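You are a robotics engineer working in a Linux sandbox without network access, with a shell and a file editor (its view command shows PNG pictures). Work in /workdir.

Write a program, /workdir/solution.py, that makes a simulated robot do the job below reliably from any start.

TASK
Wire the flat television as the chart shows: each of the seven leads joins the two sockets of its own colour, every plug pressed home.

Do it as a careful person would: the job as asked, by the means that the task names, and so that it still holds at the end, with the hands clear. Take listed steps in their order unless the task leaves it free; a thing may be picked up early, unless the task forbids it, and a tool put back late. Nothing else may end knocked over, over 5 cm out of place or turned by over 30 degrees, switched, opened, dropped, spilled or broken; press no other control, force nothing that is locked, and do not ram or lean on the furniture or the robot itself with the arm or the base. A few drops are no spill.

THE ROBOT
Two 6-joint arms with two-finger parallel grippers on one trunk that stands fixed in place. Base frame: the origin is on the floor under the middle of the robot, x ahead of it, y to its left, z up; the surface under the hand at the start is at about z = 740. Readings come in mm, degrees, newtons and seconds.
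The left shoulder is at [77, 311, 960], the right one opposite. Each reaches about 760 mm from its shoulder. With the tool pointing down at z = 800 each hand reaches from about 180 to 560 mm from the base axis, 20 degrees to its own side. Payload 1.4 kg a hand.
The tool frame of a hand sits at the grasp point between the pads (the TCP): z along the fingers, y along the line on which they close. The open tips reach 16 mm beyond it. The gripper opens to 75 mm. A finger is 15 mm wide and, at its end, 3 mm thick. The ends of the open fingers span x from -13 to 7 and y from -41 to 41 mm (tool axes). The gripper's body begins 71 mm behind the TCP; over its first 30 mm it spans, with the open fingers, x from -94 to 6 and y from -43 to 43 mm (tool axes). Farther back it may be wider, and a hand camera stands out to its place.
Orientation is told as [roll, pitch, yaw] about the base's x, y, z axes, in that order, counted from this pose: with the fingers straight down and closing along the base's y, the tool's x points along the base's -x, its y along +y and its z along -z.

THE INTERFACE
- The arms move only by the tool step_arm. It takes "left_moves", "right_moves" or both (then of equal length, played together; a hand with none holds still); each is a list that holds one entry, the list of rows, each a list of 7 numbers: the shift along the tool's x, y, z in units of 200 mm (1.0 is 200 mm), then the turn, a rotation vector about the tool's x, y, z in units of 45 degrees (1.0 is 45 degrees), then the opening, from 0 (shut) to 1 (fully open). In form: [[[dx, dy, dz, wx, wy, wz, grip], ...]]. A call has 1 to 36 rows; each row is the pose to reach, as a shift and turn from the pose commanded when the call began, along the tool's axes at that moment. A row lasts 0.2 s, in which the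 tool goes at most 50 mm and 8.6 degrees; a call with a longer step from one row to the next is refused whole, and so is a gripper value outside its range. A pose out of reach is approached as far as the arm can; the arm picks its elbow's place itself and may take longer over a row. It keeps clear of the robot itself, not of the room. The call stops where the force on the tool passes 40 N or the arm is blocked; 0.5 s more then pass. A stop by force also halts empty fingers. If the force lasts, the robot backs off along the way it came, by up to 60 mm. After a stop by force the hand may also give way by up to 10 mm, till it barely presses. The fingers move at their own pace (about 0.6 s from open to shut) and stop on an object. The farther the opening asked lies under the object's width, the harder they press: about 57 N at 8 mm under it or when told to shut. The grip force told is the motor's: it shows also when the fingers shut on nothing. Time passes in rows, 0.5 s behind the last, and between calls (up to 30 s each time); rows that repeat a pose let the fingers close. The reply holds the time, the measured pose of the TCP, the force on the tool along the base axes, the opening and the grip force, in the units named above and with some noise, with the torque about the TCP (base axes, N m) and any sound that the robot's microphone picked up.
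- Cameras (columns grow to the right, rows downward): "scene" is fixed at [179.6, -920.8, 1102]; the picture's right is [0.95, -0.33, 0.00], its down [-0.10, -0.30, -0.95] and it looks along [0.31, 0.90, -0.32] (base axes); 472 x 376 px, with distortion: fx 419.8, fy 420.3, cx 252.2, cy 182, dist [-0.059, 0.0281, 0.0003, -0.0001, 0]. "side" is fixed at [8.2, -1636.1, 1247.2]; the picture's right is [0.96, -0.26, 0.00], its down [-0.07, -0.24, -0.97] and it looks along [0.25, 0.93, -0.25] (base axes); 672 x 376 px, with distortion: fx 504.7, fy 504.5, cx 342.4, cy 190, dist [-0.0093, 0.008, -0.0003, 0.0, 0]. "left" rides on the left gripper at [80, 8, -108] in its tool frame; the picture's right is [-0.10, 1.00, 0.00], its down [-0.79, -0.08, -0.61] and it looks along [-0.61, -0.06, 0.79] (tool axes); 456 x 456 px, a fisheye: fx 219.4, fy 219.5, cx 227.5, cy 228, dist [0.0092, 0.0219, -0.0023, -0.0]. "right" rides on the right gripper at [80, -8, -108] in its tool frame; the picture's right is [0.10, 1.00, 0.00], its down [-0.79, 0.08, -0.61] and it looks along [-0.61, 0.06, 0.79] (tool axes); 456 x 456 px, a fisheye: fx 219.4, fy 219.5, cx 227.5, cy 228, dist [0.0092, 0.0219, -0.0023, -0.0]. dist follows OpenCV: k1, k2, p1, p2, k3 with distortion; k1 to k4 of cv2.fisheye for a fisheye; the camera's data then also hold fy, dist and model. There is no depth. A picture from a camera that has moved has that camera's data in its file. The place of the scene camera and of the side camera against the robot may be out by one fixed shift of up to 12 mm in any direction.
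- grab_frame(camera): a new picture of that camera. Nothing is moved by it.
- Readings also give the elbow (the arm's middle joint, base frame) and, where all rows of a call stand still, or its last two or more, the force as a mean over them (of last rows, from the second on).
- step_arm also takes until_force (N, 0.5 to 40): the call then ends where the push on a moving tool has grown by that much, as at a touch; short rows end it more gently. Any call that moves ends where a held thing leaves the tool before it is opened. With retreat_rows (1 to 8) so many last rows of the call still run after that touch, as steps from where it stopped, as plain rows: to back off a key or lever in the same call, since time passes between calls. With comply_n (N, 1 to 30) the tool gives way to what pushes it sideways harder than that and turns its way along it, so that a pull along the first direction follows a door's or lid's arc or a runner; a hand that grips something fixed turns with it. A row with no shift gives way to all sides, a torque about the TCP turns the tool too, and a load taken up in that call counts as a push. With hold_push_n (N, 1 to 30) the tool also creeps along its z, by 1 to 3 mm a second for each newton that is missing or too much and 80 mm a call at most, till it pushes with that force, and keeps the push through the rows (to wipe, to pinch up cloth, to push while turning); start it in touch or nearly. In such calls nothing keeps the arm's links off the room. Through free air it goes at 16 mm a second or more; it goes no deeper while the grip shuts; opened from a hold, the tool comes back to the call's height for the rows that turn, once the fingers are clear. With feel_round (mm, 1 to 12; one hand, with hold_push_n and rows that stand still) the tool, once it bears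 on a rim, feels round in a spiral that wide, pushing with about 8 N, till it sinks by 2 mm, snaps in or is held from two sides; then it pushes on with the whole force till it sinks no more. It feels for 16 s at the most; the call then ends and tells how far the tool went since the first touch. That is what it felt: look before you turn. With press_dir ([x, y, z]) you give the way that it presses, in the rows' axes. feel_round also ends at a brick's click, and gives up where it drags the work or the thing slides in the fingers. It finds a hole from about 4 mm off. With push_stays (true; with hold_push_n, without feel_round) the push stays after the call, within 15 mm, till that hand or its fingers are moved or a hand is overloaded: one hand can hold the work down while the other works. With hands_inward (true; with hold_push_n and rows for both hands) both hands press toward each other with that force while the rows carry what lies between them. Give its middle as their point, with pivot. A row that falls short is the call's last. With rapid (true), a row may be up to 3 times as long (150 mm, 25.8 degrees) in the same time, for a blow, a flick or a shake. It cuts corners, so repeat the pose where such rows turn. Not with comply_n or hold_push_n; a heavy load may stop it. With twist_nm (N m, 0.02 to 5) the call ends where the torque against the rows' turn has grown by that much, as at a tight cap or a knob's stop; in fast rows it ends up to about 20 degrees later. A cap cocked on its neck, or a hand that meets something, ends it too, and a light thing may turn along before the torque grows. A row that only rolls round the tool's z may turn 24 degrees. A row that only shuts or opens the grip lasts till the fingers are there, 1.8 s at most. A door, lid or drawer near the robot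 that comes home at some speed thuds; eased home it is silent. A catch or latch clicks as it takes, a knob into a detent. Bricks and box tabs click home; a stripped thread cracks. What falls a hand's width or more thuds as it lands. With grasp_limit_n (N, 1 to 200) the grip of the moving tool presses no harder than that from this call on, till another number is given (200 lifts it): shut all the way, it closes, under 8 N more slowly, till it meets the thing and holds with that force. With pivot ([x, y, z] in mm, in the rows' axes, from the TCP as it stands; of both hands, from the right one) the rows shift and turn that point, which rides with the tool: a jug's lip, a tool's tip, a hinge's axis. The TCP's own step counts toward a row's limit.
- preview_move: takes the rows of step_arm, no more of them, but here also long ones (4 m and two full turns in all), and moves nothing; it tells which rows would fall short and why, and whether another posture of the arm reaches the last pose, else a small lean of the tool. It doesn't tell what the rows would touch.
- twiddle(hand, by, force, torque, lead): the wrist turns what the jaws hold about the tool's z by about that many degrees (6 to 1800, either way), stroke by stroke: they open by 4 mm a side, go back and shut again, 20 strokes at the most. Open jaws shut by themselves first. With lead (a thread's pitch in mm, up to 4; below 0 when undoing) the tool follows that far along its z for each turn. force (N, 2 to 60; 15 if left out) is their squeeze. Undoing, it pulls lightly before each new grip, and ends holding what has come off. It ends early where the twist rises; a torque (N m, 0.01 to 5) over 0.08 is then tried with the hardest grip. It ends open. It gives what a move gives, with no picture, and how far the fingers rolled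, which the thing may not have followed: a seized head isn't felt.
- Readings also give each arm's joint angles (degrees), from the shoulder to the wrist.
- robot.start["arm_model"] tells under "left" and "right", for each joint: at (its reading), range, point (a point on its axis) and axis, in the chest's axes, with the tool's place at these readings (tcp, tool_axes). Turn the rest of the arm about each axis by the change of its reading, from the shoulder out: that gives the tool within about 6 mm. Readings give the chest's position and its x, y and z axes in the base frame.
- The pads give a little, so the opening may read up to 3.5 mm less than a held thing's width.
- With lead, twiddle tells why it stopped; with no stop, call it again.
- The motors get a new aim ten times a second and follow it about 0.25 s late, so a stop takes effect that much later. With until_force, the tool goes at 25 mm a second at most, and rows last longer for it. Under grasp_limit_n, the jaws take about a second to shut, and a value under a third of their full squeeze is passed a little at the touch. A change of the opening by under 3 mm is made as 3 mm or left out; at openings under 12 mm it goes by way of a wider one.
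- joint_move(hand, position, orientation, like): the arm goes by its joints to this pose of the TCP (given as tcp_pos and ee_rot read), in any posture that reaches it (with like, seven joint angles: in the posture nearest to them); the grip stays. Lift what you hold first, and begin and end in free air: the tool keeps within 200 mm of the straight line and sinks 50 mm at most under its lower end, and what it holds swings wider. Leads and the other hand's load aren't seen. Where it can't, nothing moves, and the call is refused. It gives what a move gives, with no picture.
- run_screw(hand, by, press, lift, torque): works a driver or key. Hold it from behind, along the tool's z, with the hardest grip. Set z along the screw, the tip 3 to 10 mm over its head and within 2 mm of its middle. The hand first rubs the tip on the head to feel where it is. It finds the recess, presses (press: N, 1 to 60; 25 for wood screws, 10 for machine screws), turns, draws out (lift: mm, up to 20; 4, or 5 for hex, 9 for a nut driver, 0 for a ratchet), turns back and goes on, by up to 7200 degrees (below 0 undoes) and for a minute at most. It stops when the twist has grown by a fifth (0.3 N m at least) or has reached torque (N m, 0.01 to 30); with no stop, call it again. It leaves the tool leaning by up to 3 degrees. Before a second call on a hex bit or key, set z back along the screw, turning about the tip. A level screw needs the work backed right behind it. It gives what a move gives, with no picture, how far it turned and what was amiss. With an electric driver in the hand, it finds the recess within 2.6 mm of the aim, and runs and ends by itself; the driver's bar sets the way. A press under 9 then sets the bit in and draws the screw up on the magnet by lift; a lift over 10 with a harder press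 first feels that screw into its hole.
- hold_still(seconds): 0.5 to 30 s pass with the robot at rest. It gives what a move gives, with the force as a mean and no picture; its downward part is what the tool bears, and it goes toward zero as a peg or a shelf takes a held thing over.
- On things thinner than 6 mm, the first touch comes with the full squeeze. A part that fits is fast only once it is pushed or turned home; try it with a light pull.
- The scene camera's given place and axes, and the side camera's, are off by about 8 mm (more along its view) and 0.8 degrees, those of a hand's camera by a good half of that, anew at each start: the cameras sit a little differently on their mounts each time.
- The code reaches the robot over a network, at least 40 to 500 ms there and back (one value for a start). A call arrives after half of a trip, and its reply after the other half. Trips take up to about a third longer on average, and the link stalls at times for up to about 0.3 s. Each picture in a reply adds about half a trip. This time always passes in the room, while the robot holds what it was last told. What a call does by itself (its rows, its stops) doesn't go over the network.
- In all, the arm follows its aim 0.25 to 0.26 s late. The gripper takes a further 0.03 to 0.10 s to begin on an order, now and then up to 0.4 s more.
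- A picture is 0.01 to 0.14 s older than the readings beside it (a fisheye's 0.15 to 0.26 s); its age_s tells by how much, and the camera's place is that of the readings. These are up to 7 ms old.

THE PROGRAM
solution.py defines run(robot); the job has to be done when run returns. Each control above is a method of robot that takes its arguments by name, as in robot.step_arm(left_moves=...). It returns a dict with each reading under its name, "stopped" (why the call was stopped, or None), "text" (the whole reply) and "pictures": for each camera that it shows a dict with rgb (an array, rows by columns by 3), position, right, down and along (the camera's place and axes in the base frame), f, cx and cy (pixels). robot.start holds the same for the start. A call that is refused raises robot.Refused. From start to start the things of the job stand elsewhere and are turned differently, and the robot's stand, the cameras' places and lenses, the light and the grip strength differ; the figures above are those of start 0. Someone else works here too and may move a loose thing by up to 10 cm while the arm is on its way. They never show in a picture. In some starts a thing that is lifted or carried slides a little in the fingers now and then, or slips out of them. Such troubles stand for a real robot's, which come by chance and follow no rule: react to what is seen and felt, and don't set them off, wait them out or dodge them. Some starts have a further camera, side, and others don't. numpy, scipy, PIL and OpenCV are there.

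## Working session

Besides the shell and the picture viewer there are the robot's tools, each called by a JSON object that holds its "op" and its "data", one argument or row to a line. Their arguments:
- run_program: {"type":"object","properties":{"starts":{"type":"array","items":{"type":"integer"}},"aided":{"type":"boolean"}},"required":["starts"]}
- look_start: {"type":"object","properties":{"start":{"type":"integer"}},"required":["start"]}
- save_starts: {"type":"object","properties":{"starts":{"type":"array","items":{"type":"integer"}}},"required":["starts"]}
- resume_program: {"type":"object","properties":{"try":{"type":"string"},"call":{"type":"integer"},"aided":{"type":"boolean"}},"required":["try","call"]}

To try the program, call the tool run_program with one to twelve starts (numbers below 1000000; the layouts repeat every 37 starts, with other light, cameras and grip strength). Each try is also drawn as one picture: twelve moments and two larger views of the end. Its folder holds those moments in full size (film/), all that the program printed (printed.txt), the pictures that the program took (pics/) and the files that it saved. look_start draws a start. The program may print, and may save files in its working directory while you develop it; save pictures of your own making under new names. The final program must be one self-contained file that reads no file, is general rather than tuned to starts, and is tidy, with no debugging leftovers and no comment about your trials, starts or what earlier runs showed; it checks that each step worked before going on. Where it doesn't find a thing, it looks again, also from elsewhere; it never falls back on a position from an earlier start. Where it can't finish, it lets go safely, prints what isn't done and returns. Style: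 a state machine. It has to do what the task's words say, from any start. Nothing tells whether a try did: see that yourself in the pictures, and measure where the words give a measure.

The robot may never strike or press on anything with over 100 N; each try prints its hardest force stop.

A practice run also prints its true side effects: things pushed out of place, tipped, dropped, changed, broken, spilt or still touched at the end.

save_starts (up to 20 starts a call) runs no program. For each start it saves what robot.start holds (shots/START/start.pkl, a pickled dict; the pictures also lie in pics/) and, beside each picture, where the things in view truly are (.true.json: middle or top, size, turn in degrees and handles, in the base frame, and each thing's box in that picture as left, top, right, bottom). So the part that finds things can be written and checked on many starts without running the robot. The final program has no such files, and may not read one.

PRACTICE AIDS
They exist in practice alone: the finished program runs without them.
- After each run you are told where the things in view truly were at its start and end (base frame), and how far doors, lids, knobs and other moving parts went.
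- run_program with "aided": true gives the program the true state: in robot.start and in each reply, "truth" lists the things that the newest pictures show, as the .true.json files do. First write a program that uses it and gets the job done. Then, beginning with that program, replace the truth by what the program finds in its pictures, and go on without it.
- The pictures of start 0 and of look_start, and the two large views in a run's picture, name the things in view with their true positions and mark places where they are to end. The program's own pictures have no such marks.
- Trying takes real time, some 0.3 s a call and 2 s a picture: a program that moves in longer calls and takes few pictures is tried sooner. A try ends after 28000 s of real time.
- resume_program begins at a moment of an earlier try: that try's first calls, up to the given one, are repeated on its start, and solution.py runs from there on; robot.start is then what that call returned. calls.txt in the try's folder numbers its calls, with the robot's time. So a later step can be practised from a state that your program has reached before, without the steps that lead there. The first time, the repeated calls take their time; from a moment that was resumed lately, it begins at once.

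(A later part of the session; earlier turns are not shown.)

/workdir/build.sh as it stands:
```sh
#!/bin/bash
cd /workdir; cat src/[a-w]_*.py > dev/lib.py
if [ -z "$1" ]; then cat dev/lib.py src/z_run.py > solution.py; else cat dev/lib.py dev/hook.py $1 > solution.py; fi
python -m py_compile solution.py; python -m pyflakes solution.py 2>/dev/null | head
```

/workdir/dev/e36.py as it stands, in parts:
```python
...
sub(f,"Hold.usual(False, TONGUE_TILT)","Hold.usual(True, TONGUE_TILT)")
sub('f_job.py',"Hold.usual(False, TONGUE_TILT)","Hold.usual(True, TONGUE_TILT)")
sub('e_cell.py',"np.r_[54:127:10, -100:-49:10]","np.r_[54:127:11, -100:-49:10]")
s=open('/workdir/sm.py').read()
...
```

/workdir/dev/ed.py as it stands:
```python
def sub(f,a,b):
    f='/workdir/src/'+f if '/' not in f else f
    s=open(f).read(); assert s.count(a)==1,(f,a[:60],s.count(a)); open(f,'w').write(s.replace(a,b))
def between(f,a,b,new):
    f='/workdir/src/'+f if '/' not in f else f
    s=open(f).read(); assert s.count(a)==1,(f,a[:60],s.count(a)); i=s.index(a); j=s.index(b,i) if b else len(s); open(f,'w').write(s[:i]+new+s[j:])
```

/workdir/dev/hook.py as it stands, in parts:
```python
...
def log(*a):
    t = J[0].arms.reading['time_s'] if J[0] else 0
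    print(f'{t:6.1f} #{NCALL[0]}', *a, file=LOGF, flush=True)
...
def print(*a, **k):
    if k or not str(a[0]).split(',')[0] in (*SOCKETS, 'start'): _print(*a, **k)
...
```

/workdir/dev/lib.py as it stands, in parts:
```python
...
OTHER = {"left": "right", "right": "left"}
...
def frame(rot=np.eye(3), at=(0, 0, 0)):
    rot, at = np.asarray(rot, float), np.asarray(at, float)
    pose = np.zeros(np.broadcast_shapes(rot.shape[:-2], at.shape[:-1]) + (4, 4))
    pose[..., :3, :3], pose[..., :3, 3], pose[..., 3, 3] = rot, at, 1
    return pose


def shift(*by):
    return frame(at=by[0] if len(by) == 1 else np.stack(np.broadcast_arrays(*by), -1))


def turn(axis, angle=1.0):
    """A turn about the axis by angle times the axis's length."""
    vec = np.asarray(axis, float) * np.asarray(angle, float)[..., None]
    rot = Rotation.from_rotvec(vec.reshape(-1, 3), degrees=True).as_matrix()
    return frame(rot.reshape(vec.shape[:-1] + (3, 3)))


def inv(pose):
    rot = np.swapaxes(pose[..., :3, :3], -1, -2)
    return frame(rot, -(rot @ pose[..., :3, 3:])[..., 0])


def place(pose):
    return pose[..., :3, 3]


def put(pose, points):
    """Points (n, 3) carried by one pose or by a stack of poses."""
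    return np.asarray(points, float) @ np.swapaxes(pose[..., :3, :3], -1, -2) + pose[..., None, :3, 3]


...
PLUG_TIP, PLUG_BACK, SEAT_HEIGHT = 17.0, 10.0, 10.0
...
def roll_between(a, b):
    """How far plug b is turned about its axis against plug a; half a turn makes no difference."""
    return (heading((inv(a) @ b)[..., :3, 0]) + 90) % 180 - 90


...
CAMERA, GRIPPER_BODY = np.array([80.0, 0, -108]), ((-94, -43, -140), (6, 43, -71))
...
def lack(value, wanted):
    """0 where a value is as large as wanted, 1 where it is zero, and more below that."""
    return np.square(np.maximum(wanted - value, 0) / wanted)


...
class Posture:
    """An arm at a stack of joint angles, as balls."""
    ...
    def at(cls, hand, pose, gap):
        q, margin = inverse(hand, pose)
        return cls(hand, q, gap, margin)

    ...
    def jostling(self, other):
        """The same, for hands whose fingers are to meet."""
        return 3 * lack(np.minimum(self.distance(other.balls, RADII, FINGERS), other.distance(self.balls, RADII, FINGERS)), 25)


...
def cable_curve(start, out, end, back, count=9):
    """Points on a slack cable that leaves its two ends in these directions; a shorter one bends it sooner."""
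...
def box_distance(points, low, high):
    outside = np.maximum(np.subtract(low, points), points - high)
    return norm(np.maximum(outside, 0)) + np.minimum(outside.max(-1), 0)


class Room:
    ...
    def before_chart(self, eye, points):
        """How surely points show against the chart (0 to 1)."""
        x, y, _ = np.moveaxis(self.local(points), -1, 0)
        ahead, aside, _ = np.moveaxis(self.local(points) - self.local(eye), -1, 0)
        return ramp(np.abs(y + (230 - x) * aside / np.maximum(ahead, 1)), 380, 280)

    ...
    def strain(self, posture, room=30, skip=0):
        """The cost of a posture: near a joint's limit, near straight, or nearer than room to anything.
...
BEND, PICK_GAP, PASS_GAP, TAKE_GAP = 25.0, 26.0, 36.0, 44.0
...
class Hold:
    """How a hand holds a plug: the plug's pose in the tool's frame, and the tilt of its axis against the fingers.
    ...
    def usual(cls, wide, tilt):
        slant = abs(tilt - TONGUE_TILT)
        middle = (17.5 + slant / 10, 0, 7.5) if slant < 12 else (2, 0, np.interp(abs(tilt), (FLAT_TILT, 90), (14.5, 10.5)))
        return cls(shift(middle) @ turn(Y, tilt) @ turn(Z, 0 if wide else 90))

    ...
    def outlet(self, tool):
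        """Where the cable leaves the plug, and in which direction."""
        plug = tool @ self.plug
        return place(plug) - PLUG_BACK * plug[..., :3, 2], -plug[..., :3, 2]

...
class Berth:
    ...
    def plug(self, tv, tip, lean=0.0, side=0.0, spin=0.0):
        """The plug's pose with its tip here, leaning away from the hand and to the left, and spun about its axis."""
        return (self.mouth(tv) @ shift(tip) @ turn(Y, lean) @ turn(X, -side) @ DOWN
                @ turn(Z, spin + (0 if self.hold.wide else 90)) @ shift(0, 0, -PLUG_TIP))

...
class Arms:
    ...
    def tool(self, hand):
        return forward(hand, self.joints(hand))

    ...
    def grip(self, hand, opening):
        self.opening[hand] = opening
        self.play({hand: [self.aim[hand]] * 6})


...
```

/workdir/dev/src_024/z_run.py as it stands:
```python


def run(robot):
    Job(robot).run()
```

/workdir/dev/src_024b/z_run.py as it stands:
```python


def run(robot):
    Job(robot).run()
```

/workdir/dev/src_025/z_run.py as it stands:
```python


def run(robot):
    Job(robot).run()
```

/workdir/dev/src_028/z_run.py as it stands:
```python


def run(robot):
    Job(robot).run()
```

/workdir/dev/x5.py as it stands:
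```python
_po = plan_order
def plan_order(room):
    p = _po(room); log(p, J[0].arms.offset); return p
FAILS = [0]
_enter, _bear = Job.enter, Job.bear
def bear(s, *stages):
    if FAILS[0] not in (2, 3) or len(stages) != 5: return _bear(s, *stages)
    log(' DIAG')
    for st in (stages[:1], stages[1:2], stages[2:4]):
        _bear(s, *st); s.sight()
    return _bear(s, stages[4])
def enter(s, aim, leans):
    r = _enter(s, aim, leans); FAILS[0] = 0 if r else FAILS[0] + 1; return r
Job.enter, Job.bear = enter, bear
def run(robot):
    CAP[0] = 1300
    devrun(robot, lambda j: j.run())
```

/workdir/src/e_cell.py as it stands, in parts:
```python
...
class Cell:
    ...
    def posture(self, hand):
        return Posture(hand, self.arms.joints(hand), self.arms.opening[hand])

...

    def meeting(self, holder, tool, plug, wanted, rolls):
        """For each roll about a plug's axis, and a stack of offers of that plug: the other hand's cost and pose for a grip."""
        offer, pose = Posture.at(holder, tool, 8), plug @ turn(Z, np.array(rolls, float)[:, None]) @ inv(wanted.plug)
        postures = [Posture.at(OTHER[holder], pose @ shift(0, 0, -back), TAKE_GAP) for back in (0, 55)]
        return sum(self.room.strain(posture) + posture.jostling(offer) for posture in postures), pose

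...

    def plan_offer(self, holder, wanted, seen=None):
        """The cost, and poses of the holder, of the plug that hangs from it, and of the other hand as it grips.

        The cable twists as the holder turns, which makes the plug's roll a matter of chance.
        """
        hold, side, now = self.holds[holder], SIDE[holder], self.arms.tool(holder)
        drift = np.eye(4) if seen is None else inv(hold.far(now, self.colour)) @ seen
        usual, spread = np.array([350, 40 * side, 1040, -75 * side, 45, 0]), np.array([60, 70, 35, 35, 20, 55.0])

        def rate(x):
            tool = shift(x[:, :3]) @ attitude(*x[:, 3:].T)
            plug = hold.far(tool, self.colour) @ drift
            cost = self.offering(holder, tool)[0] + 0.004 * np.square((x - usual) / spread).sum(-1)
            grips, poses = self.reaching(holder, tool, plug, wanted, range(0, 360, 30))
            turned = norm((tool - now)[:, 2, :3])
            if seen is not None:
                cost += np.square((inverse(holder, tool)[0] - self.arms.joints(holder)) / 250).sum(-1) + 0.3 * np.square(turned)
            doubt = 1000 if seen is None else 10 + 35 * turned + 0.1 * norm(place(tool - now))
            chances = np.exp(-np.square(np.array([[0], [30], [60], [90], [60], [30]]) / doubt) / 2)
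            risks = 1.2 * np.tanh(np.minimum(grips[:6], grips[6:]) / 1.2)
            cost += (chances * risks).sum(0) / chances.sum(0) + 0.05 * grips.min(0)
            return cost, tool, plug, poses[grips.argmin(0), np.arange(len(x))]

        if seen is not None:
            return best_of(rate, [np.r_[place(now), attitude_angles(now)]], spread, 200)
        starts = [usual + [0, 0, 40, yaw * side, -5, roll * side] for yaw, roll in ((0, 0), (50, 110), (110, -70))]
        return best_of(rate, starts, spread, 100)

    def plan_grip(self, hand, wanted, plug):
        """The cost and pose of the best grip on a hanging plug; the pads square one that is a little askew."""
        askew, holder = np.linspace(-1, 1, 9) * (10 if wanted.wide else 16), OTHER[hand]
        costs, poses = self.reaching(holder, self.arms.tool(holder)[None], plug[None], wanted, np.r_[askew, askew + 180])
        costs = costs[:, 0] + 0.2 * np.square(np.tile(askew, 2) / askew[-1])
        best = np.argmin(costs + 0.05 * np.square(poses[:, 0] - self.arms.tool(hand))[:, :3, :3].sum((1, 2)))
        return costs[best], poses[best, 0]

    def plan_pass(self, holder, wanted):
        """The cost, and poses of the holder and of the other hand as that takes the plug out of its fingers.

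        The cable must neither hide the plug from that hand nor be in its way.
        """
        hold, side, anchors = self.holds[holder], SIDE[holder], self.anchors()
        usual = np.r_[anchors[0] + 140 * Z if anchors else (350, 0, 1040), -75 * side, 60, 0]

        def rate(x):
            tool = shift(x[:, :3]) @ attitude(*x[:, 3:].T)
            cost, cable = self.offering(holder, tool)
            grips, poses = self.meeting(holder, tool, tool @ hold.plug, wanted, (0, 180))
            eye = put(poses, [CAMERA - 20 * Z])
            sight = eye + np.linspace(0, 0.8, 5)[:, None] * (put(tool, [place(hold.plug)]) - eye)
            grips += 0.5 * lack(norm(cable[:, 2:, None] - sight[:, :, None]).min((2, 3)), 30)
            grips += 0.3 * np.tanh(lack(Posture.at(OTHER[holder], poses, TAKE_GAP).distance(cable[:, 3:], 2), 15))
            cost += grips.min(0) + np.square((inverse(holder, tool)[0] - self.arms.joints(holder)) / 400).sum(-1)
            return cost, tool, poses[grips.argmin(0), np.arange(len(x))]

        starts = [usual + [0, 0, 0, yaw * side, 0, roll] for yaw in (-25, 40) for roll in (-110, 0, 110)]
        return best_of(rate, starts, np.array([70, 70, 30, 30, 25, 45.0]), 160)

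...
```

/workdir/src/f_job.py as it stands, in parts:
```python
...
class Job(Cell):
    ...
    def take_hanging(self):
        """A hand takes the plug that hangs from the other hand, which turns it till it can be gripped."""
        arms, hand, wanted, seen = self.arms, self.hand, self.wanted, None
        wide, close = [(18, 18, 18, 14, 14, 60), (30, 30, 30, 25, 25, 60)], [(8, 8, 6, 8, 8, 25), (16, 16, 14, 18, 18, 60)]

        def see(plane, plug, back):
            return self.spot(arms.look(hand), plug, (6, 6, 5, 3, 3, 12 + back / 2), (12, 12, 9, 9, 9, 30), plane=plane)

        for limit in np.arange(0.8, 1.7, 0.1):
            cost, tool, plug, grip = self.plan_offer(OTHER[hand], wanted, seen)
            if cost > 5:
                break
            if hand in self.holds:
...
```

```bash
cd /workdir/dev && cat ed.py && cat > e1.py <<'EOF'
from ed import *
f='e_cell.py'
between(f,'    def meeting(self','    def plan_offer(self','''    def meeting(self, holder, tool, plug, wanted):
        """For a stack of offers, and the poses that the offered plug may have in each: the other hand's cost and grip."""
        offer, pose = Posture.at(holder, tool, 8), plug @ inv(wanted.plug)
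        postures = [Posture.at(OTHER[holder], pose @ shift(0, 0, -back), TAKE_GAP) for back in (0, 55)]
        return sum(self.room.strain(posture) + posture.jostling(offer) for posture in postures), pose

    def reaching(self, holder, tool, plug, wanted):
        """The same for a hanging plug, which gives way if the gripper's body meets its cable."""
        cost, pose = self.meeting(holder, tool, plug, wanted)
        if self.colour == "white":
            cost += 0.3 * self.room.before_chart(put(pose, [CAMERA])[..., 0, :], place(plug))
        start, way = self.holds[holder].outlet(tool)
        cable = cable_curve(start, 0.45 * way, place(plug) - PLUG_BACK * plug[..., :3, 2], -plug[..., :3, 2], 17)
        return cost + 1.5 * lack(box_distance(put(inv(pose), cable), *GRIPPER_BODY).min(-1), 22), pose

''')
sub(f,'''            grips, poses = self.reaching(holder, tool, plug, wanted, range(0, 360, 30))
''','''            spun = frame((turn(Z, spins) @ plug)[..., :3, :3], place(plug))
            grips, poses = self.reaching(holder, tool, np.concatenate([spun, spun @ turn(Z, 180)]), wanted)
''')
sub(f,'''np.exp(-np.square(np.array([[0], [30], [60], [90], [60], [30]]) / doubt) / 2)''','''np.exp(-np.square(spins / doubt) / 2)''')
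sub(f,'''np.array([60, 70, 35, 35, 20, 55.0])
''','''np.array([60, 70, 35, 35, 20, 55.0])
        spins = np.arange(-60, 91, 30)[:, None]
''')
between(f,'    def plan_grip(self','    def plan_pass(self','''    def plan_grip(self, hand, wanted, plug):
        """The cost and pose of the best grip on a hanging plug; the pads square one that is a little askew."""
        askew = np.array([*product((-1, 0, 1), (-0.5, 0, 1), np.linspace(-1, 1, 7))])
        turns = askew * [12, 8, 10 if wanted.wide else 16] @ turn(Z, 0 if wanted.wide else 90)[:3, :3]
        plugs = np.concatenate([plug @ turn(Z, roll) @ turn(-turns) for roll in (0, 180)])
        costs, poses = self.reaching(OTHER[hand], self.arms.tool(OTHER[hand])[None], plugs[:, None], wanted)
        costs = costs[:, 0] + np.tile(np.square(askew) @ [0.3, 0.2, 0.2], 2)
        best = np.argmin(costs + 0.05 * np.square(poses[:, 0] - self.arms.tool(hand))[:, :3, :3].sum((1, 2)))
        return costs[best], poses[best, 0]

''')
sub(f,'''self.meeting(holder, tool, tool @ hold.plug, wanted, (0, 180))''','''self.meeting(holder, tool, tool @ hold.plug @ turn(Z, [[0], [180]]), wanted)''')
f='f_job.py'
sub(f,'''        wide, close = [(18, 18, 18, 14, 14, 60), (30, 30, 30, 25, 25, 60)], [(8, 8, 6, 8, 8, 25), (16, 16, 14, 18, 18, 60)]
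''','''        wide = (18, 18, 18, 14, 14, 60), (30, 30, 30, 25, 25, 60), (32, 32, 30, 50, 50, 60)
        close = (8, 8, 6, 8, 8, 25), (16, 16, 14, 18, 18, 60)
''')
EOF
python e1.py; cd ..; cat >> dev/hook.py <<'EOF'
_fh = find_hands
def find_hands(views, skew, slack):
    s, f = _fh(views, skew, slack); log('   hands %.2f' % f, 'skew', skew, '->', s, 'giver in tool', put(inv(views[0].tool), [place(views[1].tool) + s])[0])
    views[0].rec['hands'] = (s, f); return s, f
EOF
./build.sh dev/x5.py; cd dev; python - <<'EOF'
from lib import *
np.set_printoptions(precision=1, suppress=True)
for wide in (True, False):
    w=Hold.usual(wide,52)
    for a in np.eye(3):
        turns = a * [12, 8, 10] @ turn(Z, 0 if wide else 90)[:3, :3]
        pose = np.eye(4) @ turn(-turns) @ inv(w.plug)
        h=inv(pose)
        print(wide,a, Hold(h).tilt.round(1), h[:3,2].round(2), roll_between(turn(Y,Hold(h).tilt),h).round(1))
EOF
cat ts.py | head -40
```

```text
def sub(f,a,b):
    f='/workdir/src/'+f if '/' not in f else f
    s=open(f).read(); assert s.count(a)==1,(f,a[:60],s.count(a)); open(f,'w').write(s.replace(a,b))
def between(f,a,b,new):
    f='/workdir/src/'+f if '/' not in f else f
    s=open(f).read(); assert s.count(a)==1,(f,a[:60],s.count(a)); i=s.index(a); j=s.index(b,i) if b else len(s); open(f,'w').write(s[:i]+new+s[j:])
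True [1. 0. 0.] 52.0 [ 0.8 -0.2  0.6] 0.0
True [0. 1. 0.] 60.0 [0.9 0.  0.5] 0.0
True [0. 0. 1.] 52.0 [0.8 0.  0.6] 10.0
False [1. 0. 0.] 52.0 [ 0.8 -0.2  0.6] -90.0
False [0. 1. 0.] 60.0 [0.9 0.  0.5] -90.0
False [0. 0. 1.] 52.0 [0.8 0.  0.6] -80.0
from u import *
import warnings; warnings.simplefilter('ignore')
class FA:
    def __init__(s): s.t={}; s.opening={h:6 for h in HANDS}
    def tool(s,h): return s.t[h]
    def joints(s,h): return inverse(h,s.t[h])[0]
T=pickle.load(open('tvs.pkl','rb'))
c=Cell.__new__(Cell); c.arms=FA()
def A(t): return ' '.join(map(str,np.r_[place(t),attitude_angles(t)].astype(int)))
for k in map(int,sys.argv[1:]):
    c.room=Room(); c.room.tv=tv_guess(*T[k]); print(k,np.round(T[k])); c.colour='orange'
    c.room.seated={(n,i) for n in ('green','blue','red','yellow') for i in (0,1)}
    for S in ('left',):
      H=OTHER[S]
      for tilt in (40,54,74,94,-90):
        hold=Hold.usual(False,tilt); out=f'{S[0]} {tilt}'
        for w in (Hold.usual(False,52),Hold.usual(False,74)):
            c.arms.t=dict(PARK); c.holds={S:hold}
            cost,tool,plug,pose=c.plan_offer(S,w); c.arms.t={S:tool,H:pose@shift(0,0,-70)}
            g=''.join(str(int(min(c.plan_grip(H,w,plug@turn(Z,r))[0]*5,9))) for r in range(0,180,20))
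            out+=f' | {cost:.2f} {A(tool)} dr{hold.draping(tool):.2f} {g}'
        for wide in (False,True):
            c.arms.t=dict(PARK); cost,tool,pose=c.plan_pass(S,Hold.usual(wide,-90 if tilt>0 else 52)); pl=tool@hold.plug
            out+=f' || {cost:.2f} ax {pl[:3,2].round(1)}'
        print(' '.join(out.split()))
```

```bash
cd /workdir && sed -i 's/CAP\[0\] = 1300/CAP[0] = 500/' dev/x5.py && ./build.sh dev/x5.py && cat sm.py dev/so.py lg.sh
```

```text
import sys,re,glob,collections
short={'FETCH':'F','TAKE_OVER':'TO','TAKE_HANGING':'TH','SEAT':'S','UNPLUG':'U','LAY_DOWN':'LAY','INSPECT':'I','FINISH':'END','SURVEY':'SV'}
why={'not well between':'pinch','no longer there':'gone','was not found':'nolead','lies out of reach':'far','not to be seen':'noplug','cannot meet':'meet','plug is out of reach':'reach','get round':'gives','sits badly':'bad','slipped out':'SLIP','made out':'tv','has shifted':'shift','does not go in':'noin','come out':'noout','left the tool':'DROP','blocked':'BLOCK','force':'FORCE','(out of reach':'OOR'}
tot=collections.Counter()
for d in sorted(glob.glob(f'runs/{sys.argv[1]}_start*'),key=lambda s:int(s.split('start')[1])):
    out=[];col=None;st=None
    try: lines=open(d+'/log.txt').read().split('\n')
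    except: continue
    for l in lines:
        w=l.split()
        if len(w)<3: continue
        if w[2] in short:
            if w[3]!=col: col=w[3]; out.append(f'[{col}]')
            st=short[w[2]]; out.append(st+w[1]); tot[st]+=1
        elif w[2]=='SETBACK':
            k=next((v for k,v in why.items() if k in l),l[20:60]); out[-1]+='!'+k; tot[st+'!'+k]+=1
        elif w[2]=='ENTER': out[-1]+='+' if w[-1]=='True' else '-'; tot['enter'+w[-1]]+=1
        elif w[2]=='PRESS': out[-1]+='P' if w[-1]=='True' else 'p'; tot['press'+w[-1]]+=1
        elif 'heard: pop' in l or 'heard: thud' in l: out[-1]+='(pop)' if 'pop' in l else '(thud)'
        elif w[2]=='WALL' and len(sys.argv)>2: out.append(l[12:])
        elif w[2]=='Traceback' and 'cap' not in ''.join(lines[-6:]): out.append('CRASH')
    print(d.split('start')[1]+':',' '.join(out))
print(dict(sorted(tot.items())))
import sys,re,glob,collections
C=collections.defaultdict(collections.Counter)
for d in sorted(glob.glob(f'/workdir/runs/{sys.argv[1]}_start*')):
    lines=open(d+'/log.txt').read().split('\n'); cur=None
    for l in lines:
        w=l.split()
        if len(w)<3: continue
        if w[2] in('FETCH','TAKE_OVER','TAKE_HANGING','SEAT','UNPLUG','LAY_DOWN','INSPECT','FINISH'):
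            if cur: C[cur]['ok']+=1
            cur=None
            if w[2] in('TAKE_OVER','TAKE_HANGING'):
                giver='left' if w[4]=='right' else 'right'; m=re.search(r"'%s': \((-?\d+), (-?\d+), '(\w)'\)"%giver,l)
                tilt=int(m[1]); g=('T' if tilt<0 else 'B')+m[3]
                wide='w' if re.search(r"\d\), 0, ",l) else 'n'
                cur=(w[2][5:],g,w[5] if w[5] in('-90','64') else w[5]+wide,'white' if w[3]=='white' else '')
        elif w[2]=='SETBACK' and cur: C[cur][' '.join(w[-3:])]+=1; cur=None
for k in sorted(C): print(k,dict(C[k]))
#!/bin/bash
# lg.sh run_start from to
f=runs/${1/_/_start}/log.txt
python3 - "$f" ${2:-33} ${3:-99999} ${W:-170} <<'PY'
import sys,re
f,a,b,w=sys.argv[1],*map(int,sys.argv[2:])
for l in open(f):
    m=re.match(r'\s*[\d.]+ #(\d+) (.*)',l)
    if not m or not a<=int(m[1])<=b: continue
    s=m[2]
    s=re.sub(r"'stops so far[^']*'(, )?",'',s)
    if re.search(r'TEXT \w+ \[\]',s): continue
    s=re.sub(r' +',' ',s).replace('[ ','[').replace(' ]',']').replace(' in tool','').replace('; the commanded pose is now the measured one','')
    print(('#'+m[1]+' '+s.strip())[:w])
PY
```

{"op": "run_program", "data": {
  "starts": [14,3],
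  "aided": true
}}

```text
start 14: the program ran to its end; ended at 967 s after 500 calls; force stops 2, the hardest at 40 N; side effects: flat yellow b is still touched; picture: runs/031_start14/film.png
truly, at the start (base frame, mm): brown lead middle [376.0, -233.0, 744.0]; brown plug middle [266.0, -243.0, 748.0], turned -84.0 degrees; brown plug middle [486.0, -221.0, 748.0], turned -84.0 degrees; orange lead middle [525.0, 432.0, 745.0]; orange plug middle [405.0, 438.0, 748.0], turned -95.0 degrees; orange plug middle [645.0, 438.0, 748.0], turned -82.0 degrees; red lead middle [531.0, -348.0, 744.0]; red plug middle [405.0, -327.0, 748.0], turned -100.0 degrees; red plug middle [657.0, -370.0, 748.0], turned -100.0 degrees; blue lead middle [407.0, 345.0, 744.0]; blue plug middle [285.0, 349.0, 748.0], turned -92.0 degrees; blue plug middle [528.0, 340.0, 748.0], turned -92.0 degrees; yellow lead middle [498.0, 416.0, 744.0]; yellow plug middle [396.0, 358.0, 748.0], turned -84.0 degrees; yellow plug middle [541.0, 525.0, 748.0], turned -6.0 degrees; white lead middle [543.0, -142.0, 744.0]
truly, at the end (base frame, mm): brown lead middle [319.0, 273.0, 814.0]; brown plug middle [280.0, 261.0, 786.0], turned 4.0 degrees; brown plug middle [358.0, 237.0, 786.0], turned 3.0 degrees; orange lead middle [544.0, 478.0, 744.0]; orange plug middle [432.0, 455.0, 748.0], turned -61.0 degrees; orange plug middle [656.0, 444.0, 748.0], turned -121.0 degrees; red lead middle [382.0, 107.0, 839.0]; red plug middle [406.0, 44.0, 786.0], turned -178.0 degrees; red plug middle [399.0, 165.0, 786.0], turned -177.0 degrees; blue lead middle [455.0, 37.0, 843.0]; blue plug middle [493.0, 89.0, 786.0], turned 3.0 degrees; blue plug middle [439.0, -4.0, 786.0],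 turned 3.0 degrees; yellow lead middle [314.0, 60.0, 1052.0]; yellow plug middle [309.0, 59.0, 930.0], turned -95.0 degrees; yellow plug middle [374.0, 39.0, 1143.0], turned -105.0 degrees; white lead middle [301.0, 60.0, 813.0]
KeyError('cap')
seated 10 cpu 141

start 3: the program ran to its end; ended at 1043 s after 500 calls; force stops 0; side effects: flat blue a is still touched; picture: runs/031_start3/film.png
truly, at the start (base frame, mm): brown lead middle [314.0, -205.0, 744.0]; brown plug middle [206.0, -185.0, 748.0], turned -100.0 degrees; brown plug middle [423.0, -224.0, 748.0], turned -100.0 degrees; orange lead middle [319.0, 539.0, 744.0]; orange plug middle [198.0, 542.0, 748.0], turned -92.0 degrees; orange plug middle [440.0, 535.0, 748.0], turned -92.0 degrees; red lead middle [508.0, -277.0, 744.0]; red plug middle [380.0, -278.0, 748.0], turned -90.0 degrees; red plug middle [636.0, -276.0, 748.0], turned -90.0 degrees; blue lead middle [301.0, 358.0, 744.0]; blue plug middle [180.0, 354.0, 748.0], turned -88.0 degrees; blue plug middle [423.0, 362.0, 748.0], turned -88.0 degrees; yellow lead middle [338.0, 382.0, 744.0]; yellow plug middle [210.0, 389.0, 748.0], turned -93.0 degrees; yellow plug middle [466.0, 374.0, 748.0], turned -93.0 degrees; white lead middle [393.0, -183.0, 744.0]
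truly, at the end (base frame, mm): brown lead middle [316.0, -203.0, 744.0]; brown plug middle [207.0, -185.0, 748.0], turned -101.0 degrees; brown plug middle [425.0, -220.0, 748.0], turned -99.0 degrees; orange lead middle [319.0, 539.0, 744.0]; orange plug middle [198.0, 542.0, 748.0], turned -92.0 degrees; orange plug middle [440.0, 535.0, 748.0], turned -92.0 degrees; red lead middle [398.0, 123.0, 848.0]; red plug middle [404.0, 67.0, 786.0], turned 177.0 degrees; red plug middle [408.0, 187.0, 786.0], turned -3.0 degrees; blue lead middle [464.0, 62.0, 816.0]; blue plug middle [499.0, 103.0, 839.0], turned 176.0 degrees; blue plug middle [433.0, 16.0, 786.0], turned 179.0 degrees; yellow lead middle [344.0, 381.0, 743.0]; yellow plug middle [216.0, 389.0, 748.0], turned -91.0 degrees; yellow plug middle [470.0, 362.0, 748.0], turned -104.0 degrees; white lead middle [304.0, 117.0, 804.0]
KeyError('cap')
seated 7 cpu 146
```

```bash
cd /workdir && python sm.py 031; W=150 ./lg.sh 031_3 0 9999 | grep "hands\|TAKE_OVER\|SETBACK\|grip " | sed 's/ err.*$//' | head -70
```

```text
3: [None] SV#0 [green] F#32 TO#47 TO#64 TH#82!gives TH#102 S#121+P S#134+P [white] F#148 TH#163 TO#178 TH#198 S#215+P TO#230 S#247-+P [red] F#270 TO#285 TO#302 TH#319 S#337+P S#354+P [blue] F#369 TO#386 TH#399 S#422!shift TH#457 S#484+P S#497
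14: [None] SV#0 [red] F#32 TO#47 TO#64 TH#81 S#94+P S#111+P [brown] F#124 TH#145 S#160+P S#177+P [white] F#194 TO#221 TH#238 S#251+P TO#266 S#283+P [green] F#298 TH#313 S#328+P TO#348 S#361+P [blue] F#374 TO#389 TO#406 TH#423 S#440+P S#455+P [yellow] F#470 TH#485 TO#498
{'F': 10, 'S': 19, 'S!shift': 1, 'SV': 2, 'TH': 13, 'TH!gives': 1, 'TO': 15, 'enterFalse': 1, 'enterTrue': 17, 'pressTrue': 17}
#3 grip left 75.0 gap 75.1 z [300. 429.8 1012.]
#5 grip right 75.0 gap 75.1 z [304.1 -432.5 1017.6]
#44 grip left 0 gap 12.2 z [360. 439.5 758.9]
#47 TAKE_OVER green right -90 ('right', ('green', 1), 90, False) {'left': (99, 4, 'n')}
#51 hands 1.49 skew [0. 0. 0.] -> [3.1 -1.1 -0.4] giver [13.2 -18.3 68.5]
#54 hands 1.57 skew [3.1 -0.7 -0.2] -> [4.1 -3.6 0.5] giver [20.2 -12.8 31.4]
#57 hands 1.57 skew [4.1 -3.4 1.] -> [4.1 -3.4 -0.2] giver [16.3 -12.9 19.4]
#60 hands 1.60 skew [3.5 -1.1 -1.2] -> [4.2 -3.2 -0.1] giver [17.4 -10.9 6.3]
#61 grip right 0 gap 11.2 z [323.1 6.1 1094.7]
#62 grip left 26.0 gap 25.8 z [335.7 10.5 1107.1]
#64 TAKE_OVER green left 52 ('right', ('green', 1), 90, False) {'right': (-91, 11, 'w')}
#69 hands 1.51 skew [0. 0. 0.] -> [-0.8 2.2 2.6] giver [6.8 3.5 84.2]
#72 hands 1.62 skew [-0.5 1.9 2.2] -> [1.1 3.5 3.1] giver [21.1 6.9 47.6]
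#75 hands 1.70 skew [0.8 3.1 2.7] -> [1.3 2.8 2.5] giver [17.1 6.2 35.4]
#78 hands 1.68 skew [1.3 2.5 2.3] -> [0.6 2.8 2.7] giver [17.8 8.1 21.2]
#79 grip left 0 gap 12.2 z [329.9 -14.7 1085.1]
#80 grip right 26.0 gap 25.8 z [356.3 -21.5 1084.7]
#101 SETBACK the fingers do not get round the plug
#120 grip right 0 gap 12.2 z [280.3 -17. 913.7]
#132 grip right 26 gap 25.8 z [338.8 -27.6 800.1]
#146 grip left 26 gap 26.2 z [291.8 92. 798.4]
#160 grip right 0 gap 12.2 z [274.6 -152.1 757.7]
#177 grip left 0 gap 12.2 z [374.8 -3.7 924.9]
#178 TAKE_OVER white right -90 ('left', ('white', 1), -90, False) {'right': (87, 4, 'n'), 'left': (64, 3, 'n')}
#180 grip right 44.0 gap 43.9 z [368.7 58.8 947.]
#185 hands 1.74 skew [0. 0. 0.] -> [1.5 -1.5 -4.3] giver [26.1 17.9 65.2]
#188 hands 1.87 skew [2. -1. -2.8] -> [0.9 -1.5 -2.1] giver [26.5 12. 33.2]
#191 hands 1.84 skew [1.1 -1.3 -1.8] -> [1.3 -1.7 -2.7] giver [25.6 11.7 19.7]
#194 hands 1.85 skew [1.4 -1.3 -2.4] -> [1.2 -1.4 -2.1] giver [25.3 13.4 6.6]
#195 grip right 0 gap 11.2 z [319.7 -30.3 1063.]
#196 grip left 26.0 gap 25.8 z [293.8 -15.8 1072.7]
#214 grip left 0 gap 12.2 z [270.3 -30.1 926.2]
#228 grip left 26 gap 25.8 z [348.9 69. 800.]
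#230 TAKE_OVER white left 52 ('left', ('white', 0), -90, False) {'right': (-90, 12, 'w')}
#234 hands 1.61 skew [0. 0. 0.] -> [0.2 -1. 2.3] giver [15.7 9.3 78.2]
#237 hands 1.67 skew [0.2 -1.2 1.8] -> [1.8 1.3 1.7] giver [18.4 6.6 50.4]
#240 hands 1.71 skew [1.2 0.5 1.7] -> [2.4 1. 1.8] giver [17.6 8.4 35.3]
#243 hands 1.63 skew [2.2 0.8 1.6] -> [2.2 1.3 1.9] giver [16.8 8.4 23.7]
#244 grip left 0 gap 11.9 z [342.5 18.4 949.2]
#245 grip right 26.0 gap 25.8 z [369.1 17.4 955.]
#268 grip left 26 gap 25.8 z [296.1 162. 800.]
#282 grip right 0 gap 12.2 z [370.3 -287.2 757.7]
#285 TAKE_OVER red left -90 ('right', ('red', 0), 90, False) {'right': (86, 5, 'n')}
#289 hands 1.68 skew [0. 0. 0.] -> [-1.1 4. 2.2] giver [24.3 10.2 62.6]
#292 hands 1.75 skew [-0.6 3.8 2.6] -> [0.4 4.4 2.2] giver [22.5 9.1 31.6]
#295 hands 1.67 skew [0.6 4.5 2.7] -> [0.3 4.1 2.3] giver [19.8 10.8 18.1]
#298 hands 1.68 skew [0.4 4.1 2.6] -> [-0.1 4.3 2.6] giver [18.2 7.9 10.]
#299 grip left 0 gap 11.2 z [226.9 -46.2 1086.2]
#300 grip right 26.0 gap 25.8 z [246.8 -59.7 1090.5]
#302 TAKE_OVER red right 52 ('right', ('red', 0), 90, False) {'left': (-90, 11, 'w')}
#306 hands 1.56 skew [0. 0. 0.] -> [1.6 -2.3 1.9] giver [29.3 -24. 61.6]
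#309 hands 1.55 skew [2.7 -2.9 1.7] -> [4.6 -4. 1.1] giver [17.3 -10.1 49.1]
#312 hands 1.57 skew [4.4 -4.1 1.2] -> [3.7 -4.2 -0.2] giver [15.1 -9.6 35.]
#315 hands 1.54 skew [3.6 -4.3 -0.2] -> [3.9 -4.4 0.1] giver [17.7 -10.5 22.8]
#316 grip right 0 gap 12.2 z [319.1 -10.3 1128.5]
#317 grip left 26.0 gap 25.8 z [343.2 5. 1127.2]
#336 grip left 0 gap 12.2 z [258.9 -42.9 926.3]
#352 grip right 26 gap 25.8 z [400.1 51. 798.5]
#367 grip left 26 gap 25.8 z [409.8 194.7 798.6]
#383 grip left 0 gap 5.1 z [446.8 353.2 760.2]
#386 TAKE_OVER blue right 52 ('right', ('blue', 0), 90, False) {'left': (-82, 14, 'n')}
#396 grip right 0 gap 12.2 z [448.6 22.6 1093.9]
#397 grip left 26.0 gap 25.8 z [458. 58.3 1094.7]
#421 grip left 0 gap 12.2 z [343.6 -51.2 917.2]
#452 SETBACK the plug has shifted in the fingers
#459 grip right 44.0 gap 43.9 z [339.6 -42.7 920.8]
#483 grip right 0 gap 12.2 z [382.5 36.8 975.6]
#495 grip right 26 gap 25.8 z [427.5 -3.3 797.7]
```

```bash
cd /workdir && sed -i 's/CAP\[0\] = 500/CAP[0] = 1500/' dev/x5.py && ./build.sh dev/x5.py
```

```text
(no output)
```

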